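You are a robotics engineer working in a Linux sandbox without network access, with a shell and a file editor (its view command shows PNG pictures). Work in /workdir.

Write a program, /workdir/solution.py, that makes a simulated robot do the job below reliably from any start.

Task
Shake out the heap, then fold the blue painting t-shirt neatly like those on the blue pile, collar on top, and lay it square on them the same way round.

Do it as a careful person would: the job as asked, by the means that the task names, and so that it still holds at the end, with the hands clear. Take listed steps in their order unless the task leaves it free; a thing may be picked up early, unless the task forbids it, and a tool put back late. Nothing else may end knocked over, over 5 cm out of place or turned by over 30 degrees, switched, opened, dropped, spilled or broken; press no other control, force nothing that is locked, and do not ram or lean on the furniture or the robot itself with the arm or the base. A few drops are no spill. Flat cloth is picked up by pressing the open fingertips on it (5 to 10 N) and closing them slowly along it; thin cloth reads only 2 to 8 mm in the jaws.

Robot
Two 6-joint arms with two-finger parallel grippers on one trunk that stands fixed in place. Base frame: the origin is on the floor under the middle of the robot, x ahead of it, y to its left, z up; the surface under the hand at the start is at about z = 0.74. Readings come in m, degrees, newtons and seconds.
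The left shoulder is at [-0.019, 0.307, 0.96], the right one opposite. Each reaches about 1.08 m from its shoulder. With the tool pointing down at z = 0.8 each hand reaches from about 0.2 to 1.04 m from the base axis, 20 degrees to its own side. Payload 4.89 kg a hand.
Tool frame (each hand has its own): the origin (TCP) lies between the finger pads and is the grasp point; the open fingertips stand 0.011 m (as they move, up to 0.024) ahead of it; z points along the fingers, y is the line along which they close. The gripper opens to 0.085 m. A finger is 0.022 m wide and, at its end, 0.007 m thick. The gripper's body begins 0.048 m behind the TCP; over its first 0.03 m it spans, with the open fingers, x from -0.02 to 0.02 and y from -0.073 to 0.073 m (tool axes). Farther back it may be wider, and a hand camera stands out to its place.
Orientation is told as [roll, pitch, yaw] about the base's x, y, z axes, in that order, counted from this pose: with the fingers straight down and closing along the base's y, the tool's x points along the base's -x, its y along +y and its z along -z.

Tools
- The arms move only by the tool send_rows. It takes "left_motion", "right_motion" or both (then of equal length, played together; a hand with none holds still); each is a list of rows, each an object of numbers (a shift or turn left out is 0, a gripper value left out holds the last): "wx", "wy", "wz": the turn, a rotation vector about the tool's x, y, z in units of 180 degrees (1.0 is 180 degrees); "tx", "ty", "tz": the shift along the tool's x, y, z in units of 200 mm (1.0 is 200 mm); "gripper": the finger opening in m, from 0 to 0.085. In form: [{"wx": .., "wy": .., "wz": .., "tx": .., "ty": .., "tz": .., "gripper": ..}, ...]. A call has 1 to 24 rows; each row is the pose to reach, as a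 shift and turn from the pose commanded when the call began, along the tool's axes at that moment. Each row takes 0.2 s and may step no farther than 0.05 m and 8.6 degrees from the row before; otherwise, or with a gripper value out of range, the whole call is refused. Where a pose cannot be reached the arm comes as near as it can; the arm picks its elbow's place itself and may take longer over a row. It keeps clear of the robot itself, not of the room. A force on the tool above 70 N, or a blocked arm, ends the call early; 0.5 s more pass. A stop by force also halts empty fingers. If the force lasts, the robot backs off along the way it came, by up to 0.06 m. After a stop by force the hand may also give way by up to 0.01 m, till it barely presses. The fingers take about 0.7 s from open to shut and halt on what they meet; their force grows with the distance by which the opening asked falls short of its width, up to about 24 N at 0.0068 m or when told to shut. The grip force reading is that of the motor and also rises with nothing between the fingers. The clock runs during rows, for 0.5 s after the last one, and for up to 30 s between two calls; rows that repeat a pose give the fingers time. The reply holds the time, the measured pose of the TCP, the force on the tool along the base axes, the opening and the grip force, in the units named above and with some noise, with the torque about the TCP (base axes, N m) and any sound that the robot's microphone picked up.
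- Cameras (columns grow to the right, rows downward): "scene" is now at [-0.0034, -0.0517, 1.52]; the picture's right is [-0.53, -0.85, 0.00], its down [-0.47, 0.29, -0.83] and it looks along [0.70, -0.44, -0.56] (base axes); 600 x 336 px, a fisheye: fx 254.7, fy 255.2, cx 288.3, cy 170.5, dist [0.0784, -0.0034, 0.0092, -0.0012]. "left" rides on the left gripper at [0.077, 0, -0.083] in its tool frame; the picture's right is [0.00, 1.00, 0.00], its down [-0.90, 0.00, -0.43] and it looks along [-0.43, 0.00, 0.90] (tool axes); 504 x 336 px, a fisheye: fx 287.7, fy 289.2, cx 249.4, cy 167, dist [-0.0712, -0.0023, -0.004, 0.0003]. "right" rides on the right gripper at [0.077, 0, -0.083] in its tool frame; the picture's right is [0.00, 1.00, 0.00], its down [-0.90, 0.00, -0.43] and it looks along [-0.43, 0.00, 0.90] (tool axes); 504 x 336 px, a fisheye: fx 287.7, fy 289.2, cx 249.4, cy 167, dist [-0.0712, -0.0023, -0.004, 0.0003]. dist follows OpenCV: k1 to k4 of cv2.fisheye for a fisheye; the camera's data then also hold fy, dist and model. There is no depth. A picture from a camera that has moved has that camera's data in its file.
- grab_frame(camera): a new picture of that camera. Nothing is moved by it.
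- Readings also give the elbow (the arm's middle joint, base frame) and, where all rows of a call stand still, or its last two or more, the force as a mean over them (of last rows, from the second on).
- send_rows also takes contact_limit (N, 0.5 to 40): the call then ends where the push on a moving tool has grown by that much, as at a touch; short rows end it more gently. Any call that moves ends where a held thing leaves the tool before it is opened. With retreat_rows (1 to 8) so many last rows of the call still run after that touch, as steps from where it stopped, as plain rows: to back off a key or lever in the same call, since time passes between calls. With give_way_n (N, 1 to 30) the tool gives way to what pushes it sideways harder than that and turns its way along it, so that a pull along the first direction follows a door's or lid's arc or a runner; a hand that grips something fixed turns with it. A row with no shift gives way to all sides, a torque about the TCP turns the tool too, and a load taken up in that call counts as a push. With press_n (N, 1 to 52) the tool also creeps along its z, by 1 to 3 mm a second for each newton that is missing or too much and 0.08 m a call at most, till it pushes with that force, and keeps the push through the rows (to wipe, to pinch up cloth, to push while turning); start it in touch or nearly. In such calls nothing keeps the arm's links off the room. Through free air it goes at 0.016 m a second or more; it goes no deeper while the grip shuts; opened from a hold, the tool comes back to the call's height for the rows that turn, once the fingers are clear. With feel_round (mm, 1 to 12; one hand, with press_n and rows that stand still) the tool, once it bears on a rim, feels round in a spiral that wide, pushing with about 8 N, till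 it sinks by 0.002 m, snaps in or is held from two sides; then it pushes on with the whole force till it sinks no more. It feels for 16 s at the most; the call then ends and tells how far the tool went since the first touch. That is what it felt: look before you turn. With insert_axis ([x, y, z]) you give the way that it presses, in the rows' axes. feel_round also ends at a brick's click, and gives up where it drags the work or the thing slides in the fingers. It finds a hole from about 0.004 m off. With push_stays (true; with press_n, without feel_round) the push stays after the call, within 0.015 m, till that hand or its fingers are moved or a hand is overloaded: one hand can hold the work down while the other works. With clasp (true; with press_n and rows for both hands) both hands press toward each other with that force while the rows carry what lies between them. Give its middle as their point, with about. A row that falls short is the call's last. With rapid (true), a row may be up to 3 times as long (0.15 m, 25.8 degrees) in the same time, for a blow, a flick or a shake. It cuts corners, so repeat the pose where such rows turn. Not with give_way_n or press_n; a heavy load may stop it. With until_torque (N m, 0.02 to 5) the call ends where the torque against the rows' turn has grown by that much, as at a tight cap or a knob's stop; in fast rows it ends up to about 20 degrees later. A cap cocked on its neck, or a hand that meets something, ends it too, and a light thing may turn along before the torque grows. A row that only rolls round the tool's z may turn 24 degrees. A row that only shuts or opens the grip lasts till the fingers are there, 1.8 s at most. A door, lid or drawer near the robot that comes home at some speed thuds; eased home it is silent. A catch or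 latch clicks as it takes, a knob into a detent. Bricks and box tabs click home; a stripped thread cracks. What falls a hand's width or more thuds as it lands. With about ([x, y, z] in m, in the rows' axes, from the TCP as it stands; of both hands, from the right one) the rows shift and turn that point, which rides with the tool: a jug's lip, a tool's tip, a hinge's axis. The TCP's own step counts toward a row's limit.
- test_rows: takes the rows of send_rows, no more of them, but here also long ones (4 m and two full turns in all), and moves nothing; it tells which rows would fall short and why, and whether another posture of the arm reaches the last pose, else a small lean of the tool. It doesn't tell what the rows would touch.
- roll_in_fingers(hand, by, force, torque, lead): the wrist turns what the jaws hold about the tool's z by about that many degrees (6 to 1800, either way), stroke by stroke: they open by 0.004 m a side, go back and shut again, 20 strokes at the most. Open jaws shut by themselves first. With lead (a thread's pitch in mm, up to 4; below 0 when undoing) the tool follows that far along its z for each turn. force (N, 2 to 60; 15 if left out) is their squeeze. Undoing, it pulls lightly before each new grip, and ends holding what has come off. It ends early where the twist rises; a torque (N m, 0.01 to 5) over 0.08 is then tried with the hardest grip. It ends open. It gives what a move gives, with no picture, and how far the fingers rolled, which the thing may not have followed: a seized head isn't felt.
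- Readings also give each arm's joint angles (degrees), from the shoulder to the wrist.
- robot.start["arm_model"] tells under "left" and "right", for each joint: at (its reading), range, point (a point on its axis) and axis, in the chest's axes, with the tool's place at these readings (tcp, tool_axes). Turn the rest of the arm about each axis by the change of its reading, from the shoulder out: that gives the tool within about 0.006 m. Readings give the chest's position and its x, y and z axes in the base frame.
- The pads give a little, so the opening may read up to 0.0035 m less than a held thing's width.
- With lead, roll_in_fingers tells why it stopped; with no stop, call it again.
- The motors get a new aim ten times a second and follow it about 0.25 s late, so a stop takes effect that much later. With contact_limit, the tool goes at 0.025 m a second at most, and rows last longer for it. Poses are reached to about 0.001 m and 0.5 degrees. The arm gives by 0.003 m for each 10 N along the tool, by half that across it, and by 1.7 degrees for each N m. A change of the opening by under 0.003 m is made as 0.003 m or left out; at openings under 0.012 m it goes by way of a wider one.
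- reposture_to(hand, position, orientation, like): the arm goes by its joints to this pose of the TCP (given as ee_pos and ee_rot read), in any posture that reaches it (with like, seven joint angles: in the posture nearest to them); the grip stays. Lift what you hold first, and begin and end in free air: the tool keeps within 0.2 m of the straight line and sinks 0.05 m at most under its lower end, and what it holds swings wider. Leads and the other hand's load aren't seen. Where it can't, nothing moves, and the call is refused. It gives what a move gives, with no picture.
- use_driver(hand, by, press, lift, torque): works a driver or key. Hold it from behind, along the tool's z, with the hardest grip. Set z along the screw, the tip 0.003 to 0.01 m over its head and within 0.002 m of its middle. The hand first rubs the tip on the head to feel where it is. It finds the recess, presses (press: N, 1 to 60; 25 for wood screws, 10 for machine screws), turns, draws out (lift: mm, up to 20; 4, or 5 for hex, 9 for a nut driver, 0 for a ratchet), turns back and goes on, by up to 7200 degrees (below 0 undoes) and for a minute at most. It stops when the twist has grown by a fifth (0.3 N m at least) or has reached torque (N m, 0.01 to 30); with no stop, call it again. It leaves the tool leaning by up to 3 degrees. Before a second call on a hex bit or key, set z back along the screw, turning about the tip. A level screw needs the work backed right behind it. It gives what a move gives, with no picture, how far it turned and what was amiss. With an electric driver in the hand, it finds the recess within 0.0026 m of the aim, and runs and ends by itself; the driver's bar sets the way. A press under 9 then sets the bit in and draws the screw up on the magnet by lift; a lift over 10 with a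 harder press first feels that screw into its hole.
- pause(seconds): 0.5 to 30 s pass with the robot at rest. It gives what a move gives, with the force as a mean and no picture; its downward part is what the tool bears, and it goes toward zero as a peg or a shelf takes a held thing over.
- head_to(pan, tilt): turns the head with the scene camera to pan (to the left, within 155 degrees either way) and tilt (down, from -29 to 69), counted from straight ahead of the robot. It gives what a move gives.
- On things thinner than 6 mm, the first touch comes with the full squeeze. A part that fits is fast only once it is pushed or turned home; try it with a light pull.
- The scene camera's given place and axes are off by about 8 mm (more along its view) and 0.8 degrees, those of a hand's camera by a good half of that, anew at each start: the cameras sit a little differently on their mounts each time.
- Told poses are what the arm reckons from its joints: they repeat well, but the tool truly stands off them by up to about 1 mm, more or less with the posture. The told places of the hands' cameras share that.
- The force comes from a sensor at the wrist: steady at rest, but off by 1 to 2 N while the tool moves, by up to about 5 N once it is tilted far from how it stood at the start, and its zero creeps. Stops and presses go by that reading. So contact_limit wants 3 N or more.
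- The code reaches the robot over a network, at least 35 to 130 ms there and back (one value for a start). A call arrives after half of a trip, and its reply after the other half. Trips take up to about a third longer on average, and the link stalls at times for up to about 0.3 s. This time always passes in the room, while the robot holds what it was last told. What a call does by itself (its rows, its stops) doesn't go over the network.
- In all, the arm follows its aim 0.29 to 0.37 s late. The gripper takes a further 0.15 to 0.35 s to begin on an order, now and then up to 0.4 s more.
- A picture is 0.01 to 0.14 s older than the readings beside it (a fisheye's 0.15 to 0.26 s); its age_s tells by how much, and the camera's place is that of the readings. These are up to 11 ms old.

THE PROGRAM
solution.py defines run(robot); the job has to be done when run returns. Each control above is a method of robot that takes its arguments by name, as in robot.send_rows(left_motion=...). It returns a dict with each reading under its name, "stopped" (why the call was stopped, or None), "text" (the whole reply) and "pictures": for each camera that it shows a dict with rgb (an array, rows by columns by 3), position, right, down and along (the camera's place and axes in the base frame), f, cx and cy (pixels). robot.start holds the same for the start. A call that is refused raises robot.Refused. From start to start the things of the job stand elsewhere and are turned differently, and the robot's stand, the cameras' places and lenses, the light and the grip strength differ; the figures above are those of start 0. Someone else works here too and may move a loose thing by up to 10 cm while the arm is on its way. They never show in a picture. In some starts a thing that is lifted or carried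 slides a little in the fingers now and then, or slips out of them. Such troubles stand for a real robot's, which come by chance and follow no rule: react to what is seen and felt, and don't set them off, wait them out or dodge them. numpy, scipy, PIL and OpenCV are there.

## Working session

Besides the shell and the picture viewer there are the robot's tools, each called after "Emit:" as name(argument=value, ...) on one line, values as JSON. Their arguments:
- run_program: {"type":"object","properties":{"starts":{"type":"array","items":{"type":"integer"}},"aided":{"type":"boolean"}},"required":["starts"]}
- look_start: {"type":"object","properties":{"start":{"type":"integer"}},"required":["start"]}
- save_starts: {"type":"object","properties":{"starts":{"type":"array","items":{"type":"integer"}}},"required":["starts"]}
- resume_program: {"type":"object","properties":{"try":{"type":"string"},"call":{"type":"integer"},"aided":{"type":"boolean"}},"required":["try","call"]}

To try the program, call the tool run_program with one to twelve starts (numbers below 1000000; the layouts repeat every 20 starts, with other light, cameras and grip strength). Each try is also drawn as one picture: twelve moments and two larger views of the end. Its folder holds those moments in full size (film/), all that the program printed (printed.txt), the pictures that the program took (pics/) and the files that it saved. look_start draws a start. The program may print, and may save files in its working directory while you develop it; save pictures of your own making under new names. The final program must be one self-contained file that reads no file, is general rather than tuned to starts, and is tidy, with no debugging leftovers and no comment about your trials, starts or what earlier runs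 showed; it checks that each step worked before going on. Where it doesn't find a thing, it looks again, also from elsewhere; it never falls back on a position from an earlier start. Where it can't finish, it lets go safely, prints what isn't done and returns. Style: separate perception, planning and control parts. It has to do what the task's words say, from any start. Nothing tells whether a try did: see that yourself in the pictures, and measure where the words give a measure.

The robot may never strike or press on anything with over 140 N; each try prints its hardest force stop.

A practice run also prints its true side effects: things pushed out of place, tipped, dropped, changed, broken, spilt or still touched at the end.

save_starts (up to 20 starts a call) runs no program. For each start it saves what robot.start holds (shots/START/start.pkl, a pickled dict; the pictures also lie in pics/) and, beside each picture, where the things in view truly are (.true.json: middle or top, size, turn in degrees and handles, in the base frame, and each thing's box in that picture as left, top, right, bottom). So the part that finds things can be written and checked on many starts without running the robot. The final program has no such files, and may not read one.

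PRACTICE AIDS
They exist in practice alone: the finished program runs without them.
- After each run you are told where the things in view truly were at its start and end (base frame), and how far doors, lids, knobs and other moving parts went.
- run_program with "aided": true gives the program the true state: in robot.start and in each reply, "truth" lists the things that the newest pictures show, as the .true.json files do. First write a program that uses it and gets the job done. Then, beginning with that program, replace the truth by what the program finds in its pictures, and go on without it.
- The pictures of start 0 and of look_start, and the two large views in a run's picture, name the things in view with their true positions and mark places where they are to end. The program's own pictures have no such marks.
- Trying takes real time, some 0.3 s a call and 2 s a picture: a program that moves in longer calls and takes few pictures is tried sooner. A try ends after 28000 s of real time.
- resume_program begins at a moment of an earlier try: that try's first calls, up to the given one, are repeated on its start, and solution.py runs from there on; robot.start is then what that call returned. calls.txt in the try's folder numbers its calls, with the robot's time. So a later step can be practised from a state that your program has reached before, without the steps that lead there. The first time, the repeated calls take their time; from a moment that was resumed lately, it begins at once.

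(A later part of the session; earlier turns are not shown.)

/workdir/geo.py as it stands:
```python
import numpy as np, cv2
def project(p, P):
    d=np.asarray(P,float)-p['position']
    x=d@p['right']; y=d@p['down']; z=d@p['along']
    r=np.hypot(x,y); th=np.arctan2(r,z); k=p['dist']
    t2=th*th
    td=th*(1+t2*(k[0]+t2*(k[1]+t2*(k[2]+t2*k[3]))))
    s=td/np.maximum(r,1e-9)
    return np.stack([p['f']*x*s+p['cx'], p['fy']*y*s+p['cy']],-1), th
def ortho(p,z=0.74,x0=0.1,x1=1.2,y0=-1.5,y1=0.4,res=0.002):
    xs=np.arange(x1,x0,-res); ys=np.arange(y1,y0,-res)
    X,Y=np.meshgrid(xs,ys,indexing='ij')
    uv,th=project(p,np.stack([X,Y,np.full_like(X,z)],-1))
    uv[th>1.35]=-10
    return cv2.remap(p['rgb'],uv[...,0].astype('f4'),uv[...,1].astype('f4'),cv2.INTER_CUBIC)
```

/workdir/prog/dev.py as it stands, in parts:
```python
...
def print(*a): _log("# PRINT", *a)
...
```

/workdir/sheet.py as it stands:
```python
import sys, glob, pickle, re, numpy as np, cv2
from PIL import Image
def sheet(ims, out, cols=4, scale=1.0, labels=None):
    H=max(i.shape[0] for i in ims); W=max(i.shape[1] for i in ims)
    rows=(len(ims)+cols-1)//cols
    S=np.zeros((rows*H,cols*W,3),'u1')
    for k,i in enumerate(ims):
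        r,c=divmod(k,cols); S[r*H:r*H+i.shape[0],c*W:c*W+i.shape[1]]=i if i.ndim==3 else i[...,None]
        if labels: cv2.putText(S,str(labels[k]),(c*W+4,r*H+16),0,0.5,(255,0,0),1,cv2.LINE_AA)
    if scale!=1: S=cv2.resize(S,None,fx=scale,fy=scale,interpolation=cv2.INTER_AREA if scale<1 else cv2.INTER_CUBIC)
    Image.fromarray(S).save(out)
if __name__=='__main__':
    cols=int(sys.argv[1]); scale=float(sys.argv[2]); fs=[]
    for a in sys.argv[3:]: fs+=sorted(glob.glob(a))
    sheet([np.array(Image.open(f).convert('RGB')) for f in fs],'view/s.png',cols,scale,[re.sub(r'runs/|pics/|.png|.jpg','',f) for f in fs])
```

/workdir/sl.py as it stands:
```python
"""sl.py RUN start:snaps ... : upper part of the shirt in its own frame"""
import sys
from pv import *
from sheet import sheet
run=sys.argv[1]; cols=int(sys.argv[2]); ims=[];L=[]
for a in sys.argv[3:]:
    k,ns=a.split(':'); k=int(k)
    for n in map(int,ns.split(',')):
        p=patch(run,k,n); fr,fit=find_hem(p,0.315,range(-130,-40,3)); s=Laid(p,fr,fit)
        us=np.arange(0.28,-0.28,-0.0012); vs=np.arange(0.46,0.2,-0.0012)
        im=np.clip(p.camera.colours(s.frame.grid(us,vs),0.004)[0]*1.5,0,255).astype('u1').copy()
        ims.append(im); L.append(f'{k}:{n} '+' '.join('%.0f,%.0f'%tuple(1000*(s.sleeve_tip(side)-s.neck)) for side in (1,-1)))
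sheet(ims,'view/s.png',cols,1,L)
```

View /workdir/view/s1.png

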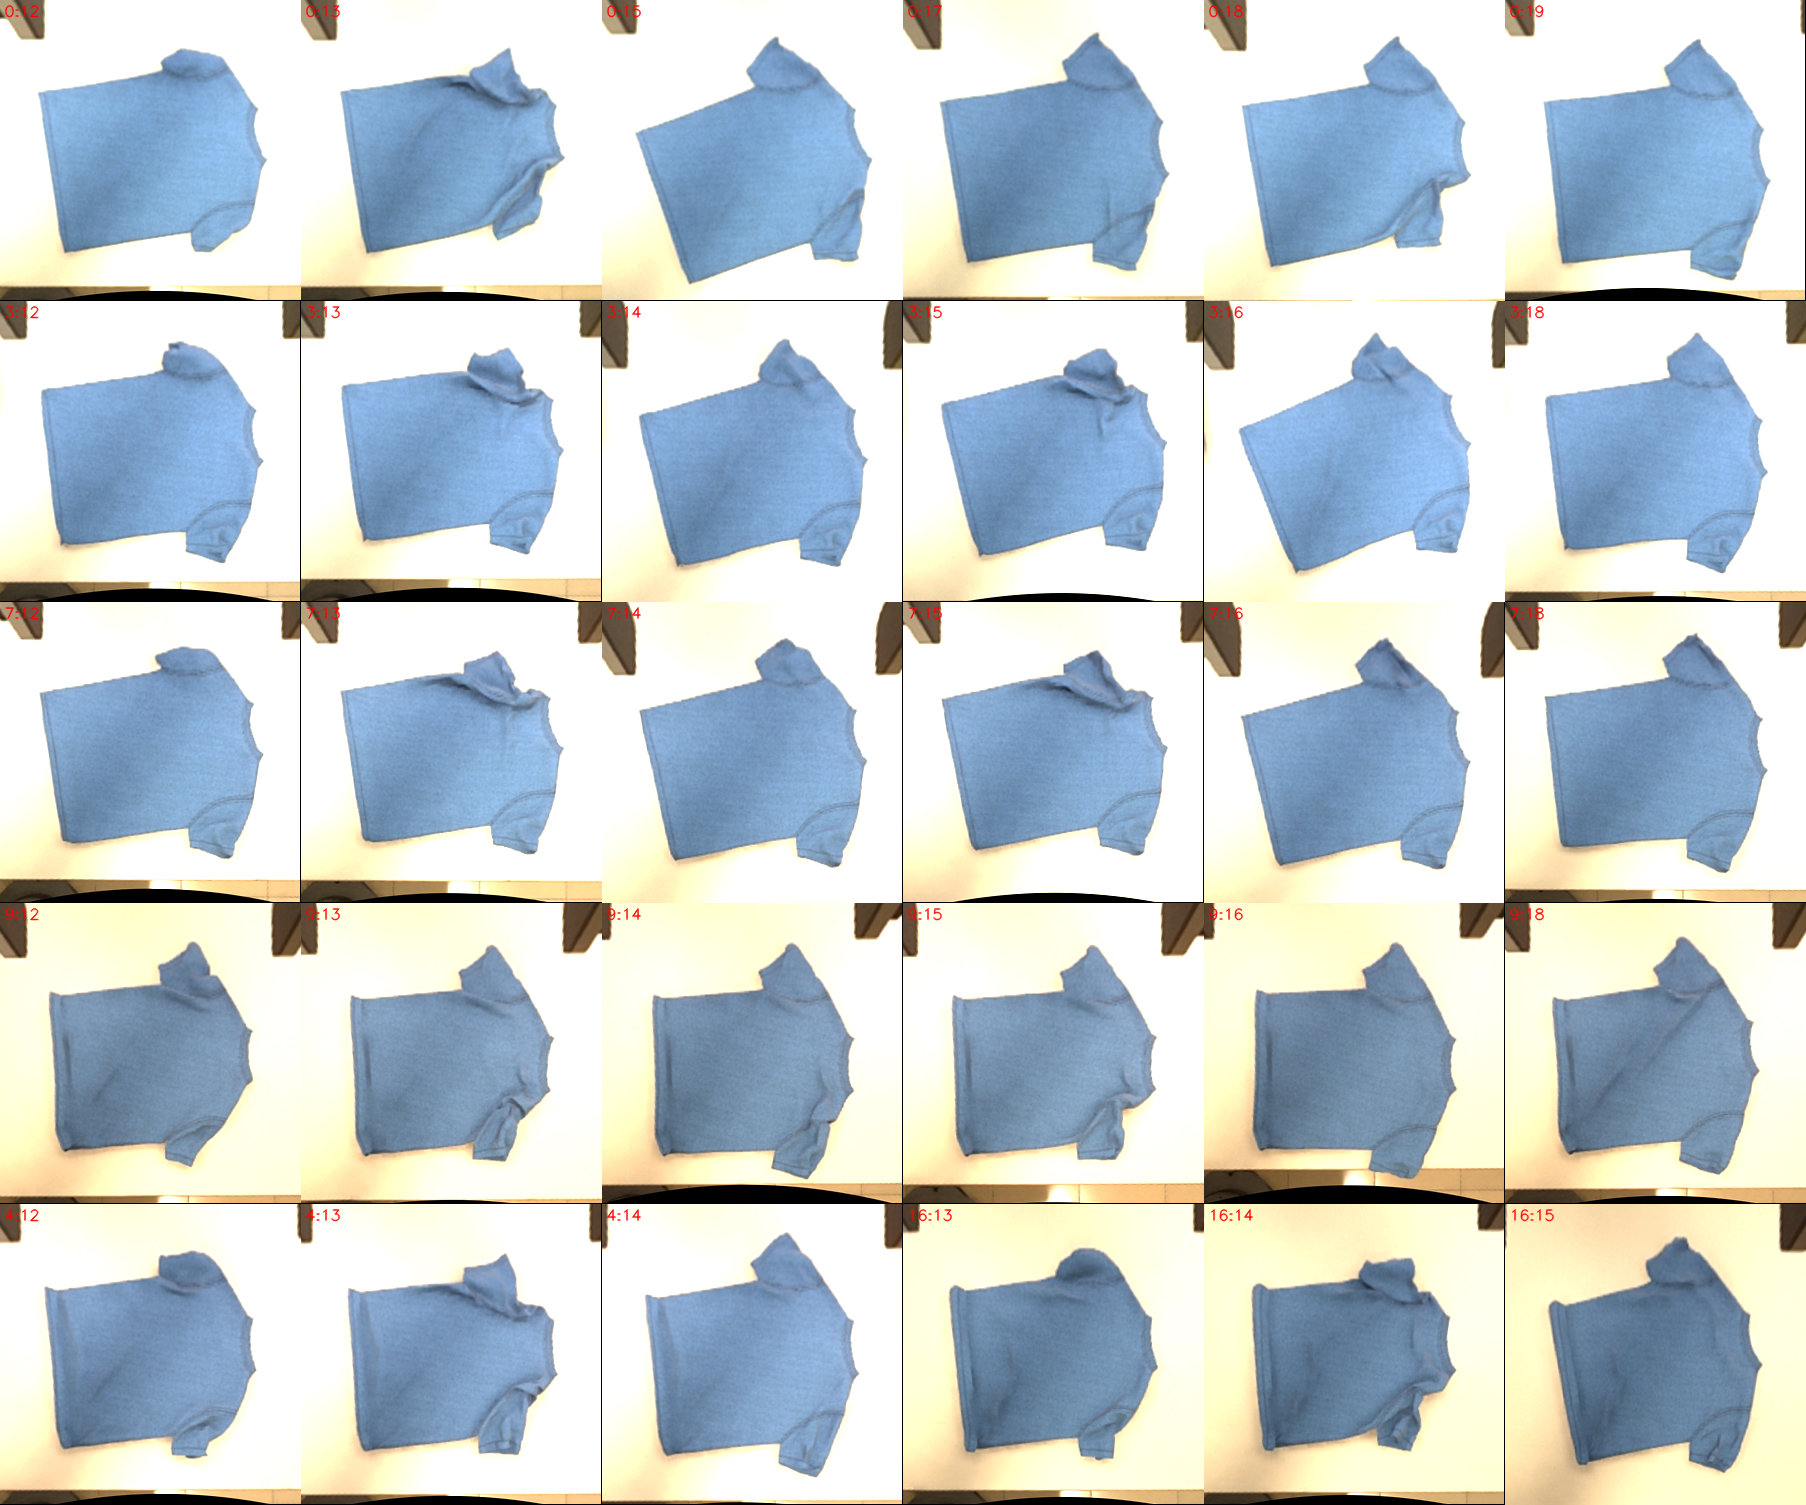

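View /workdir/view/s.png

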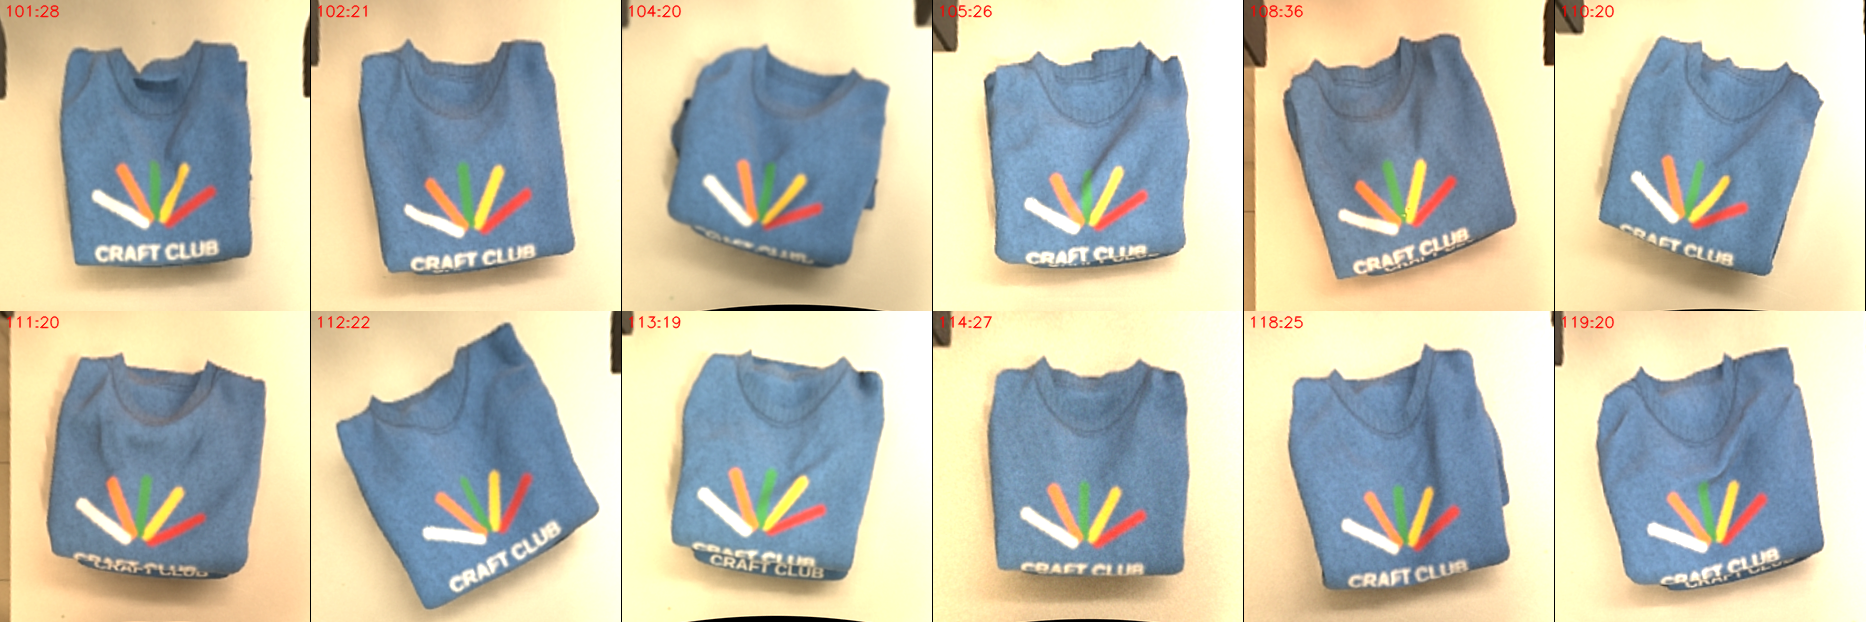

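```bash
cd /workdir && sed -i 's/s=Laid(p,fr,fit)/s=Laid(p,fr)/; s/-0.0012)/-0.0015)/g' sl.py && python sl.py 019 5 101:12,13,14,15,16 114:11,12,13,14,15 105:13,14,16,19,20 104:11,12,13,14,14 118:12,13,14,15,16 108:13,14,15,28,29 && cp view/s.png view/s1.png && python ov.py 5 0.0018 0.66 0.744 019 108:15,16 119:13,14 104:14 && python - <<'E'
from PIL import Image
a=Image.open('/workdir/view/s1.png'); b=Image.open('/workdir/view/s.png')
c=Image.new('RGB',(max(a.width,b.width),a.height+b.height)); c.paste(a,(0,0)); c.paste(b,(0,a.height)); c.save('/workdir/view/s2.png'); print(c.size)
E
```

```text
(1870, 1411)
```

View /workdir/view/s2.png

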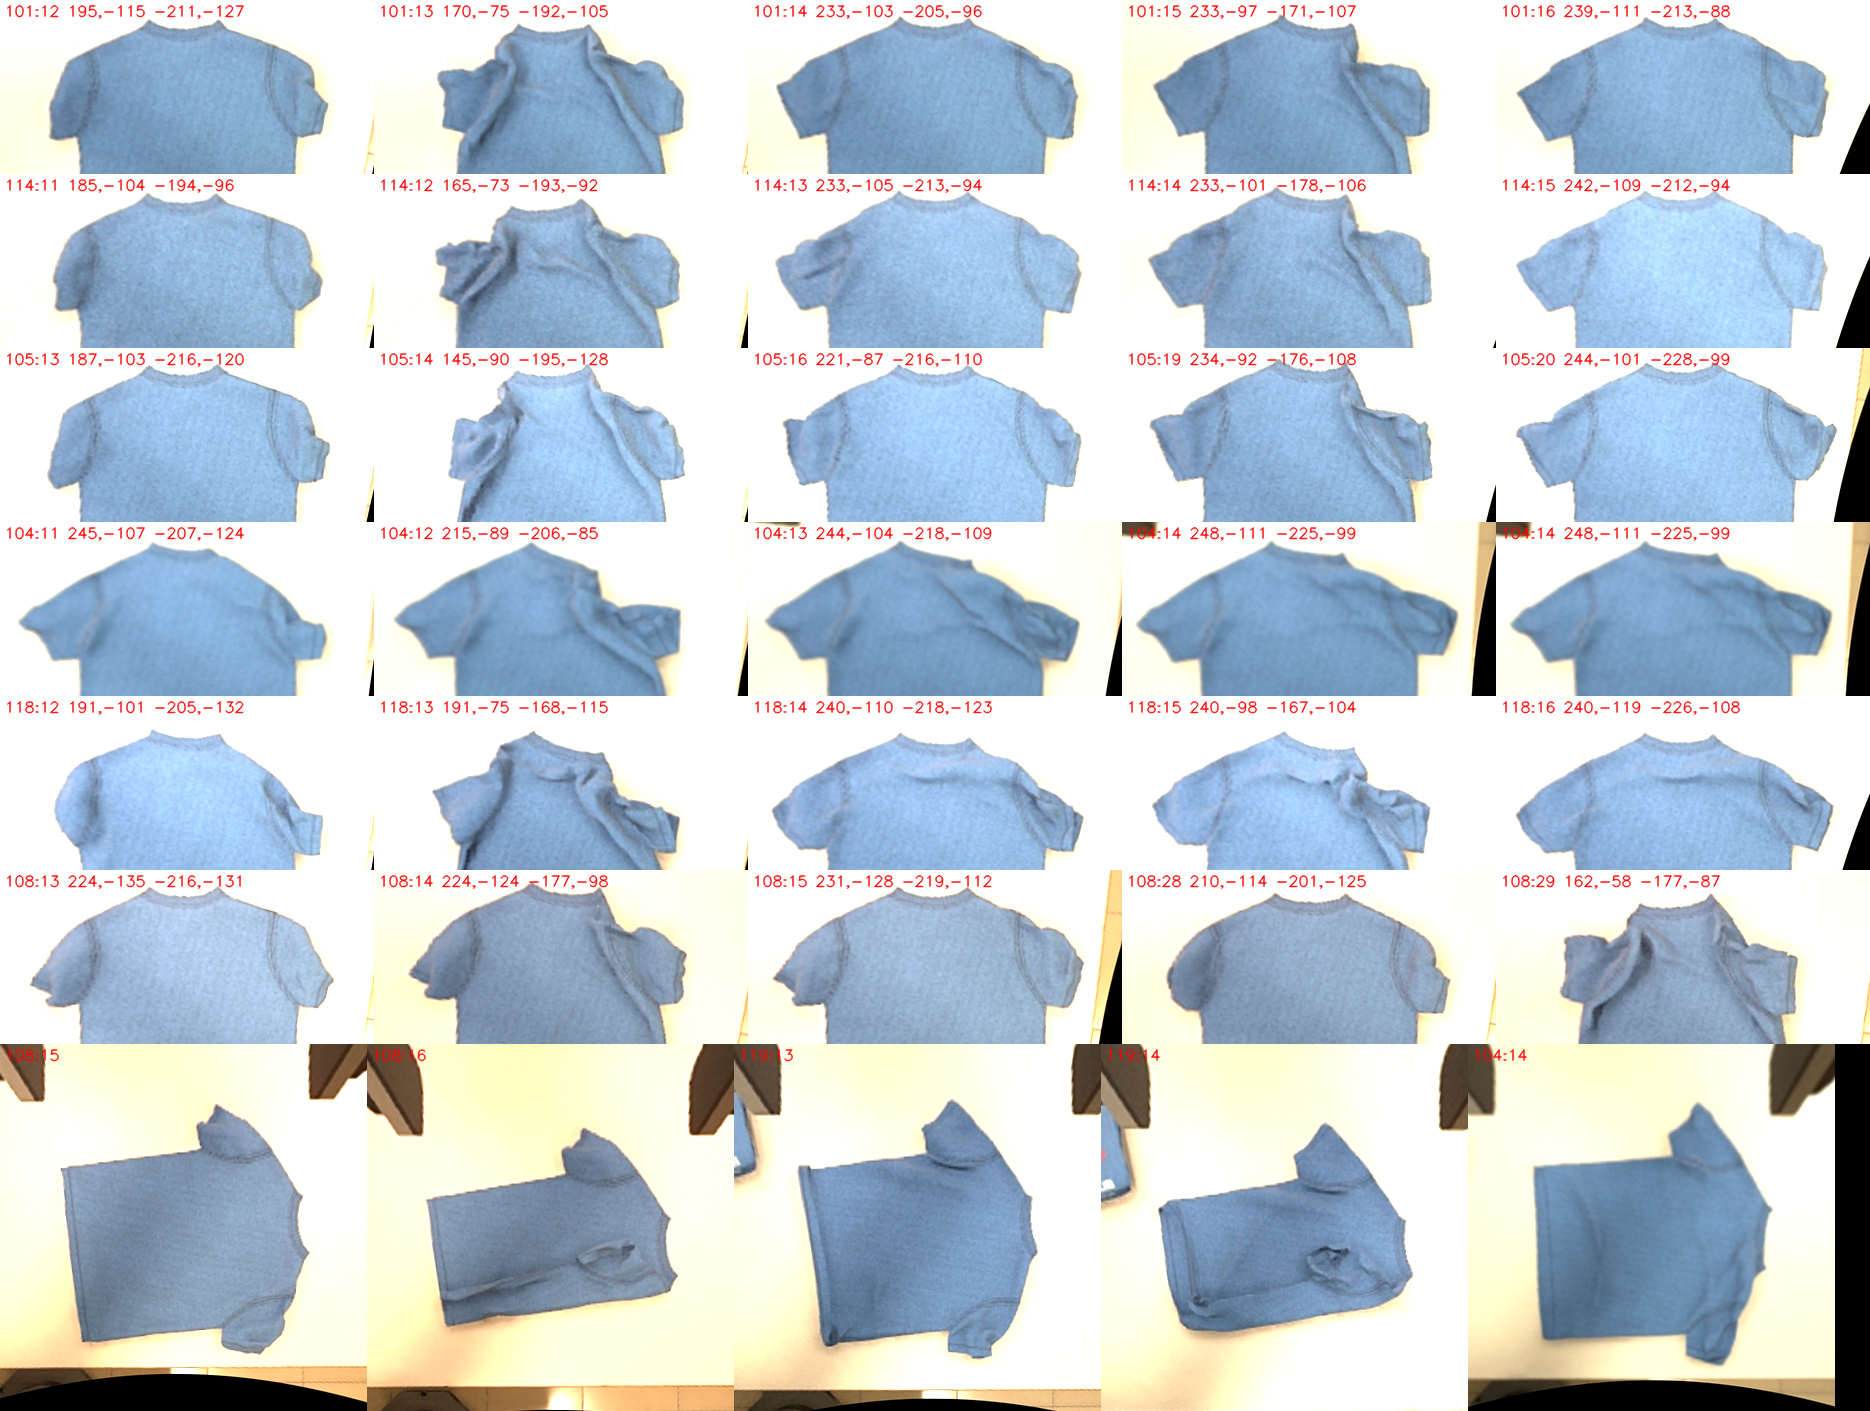

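```bash
cd /workdir && python ov.py 7 0.0026 0.68 0.744 019 113:21,22,23,24,25,26,27 110:22,23,25,26,27,29,30 104:23,24,25,26,28,29,31 101:30,31,33,35,36 112:24,25 112:27,29,30 119:22,24,25,27
```

```text
(no output)
```

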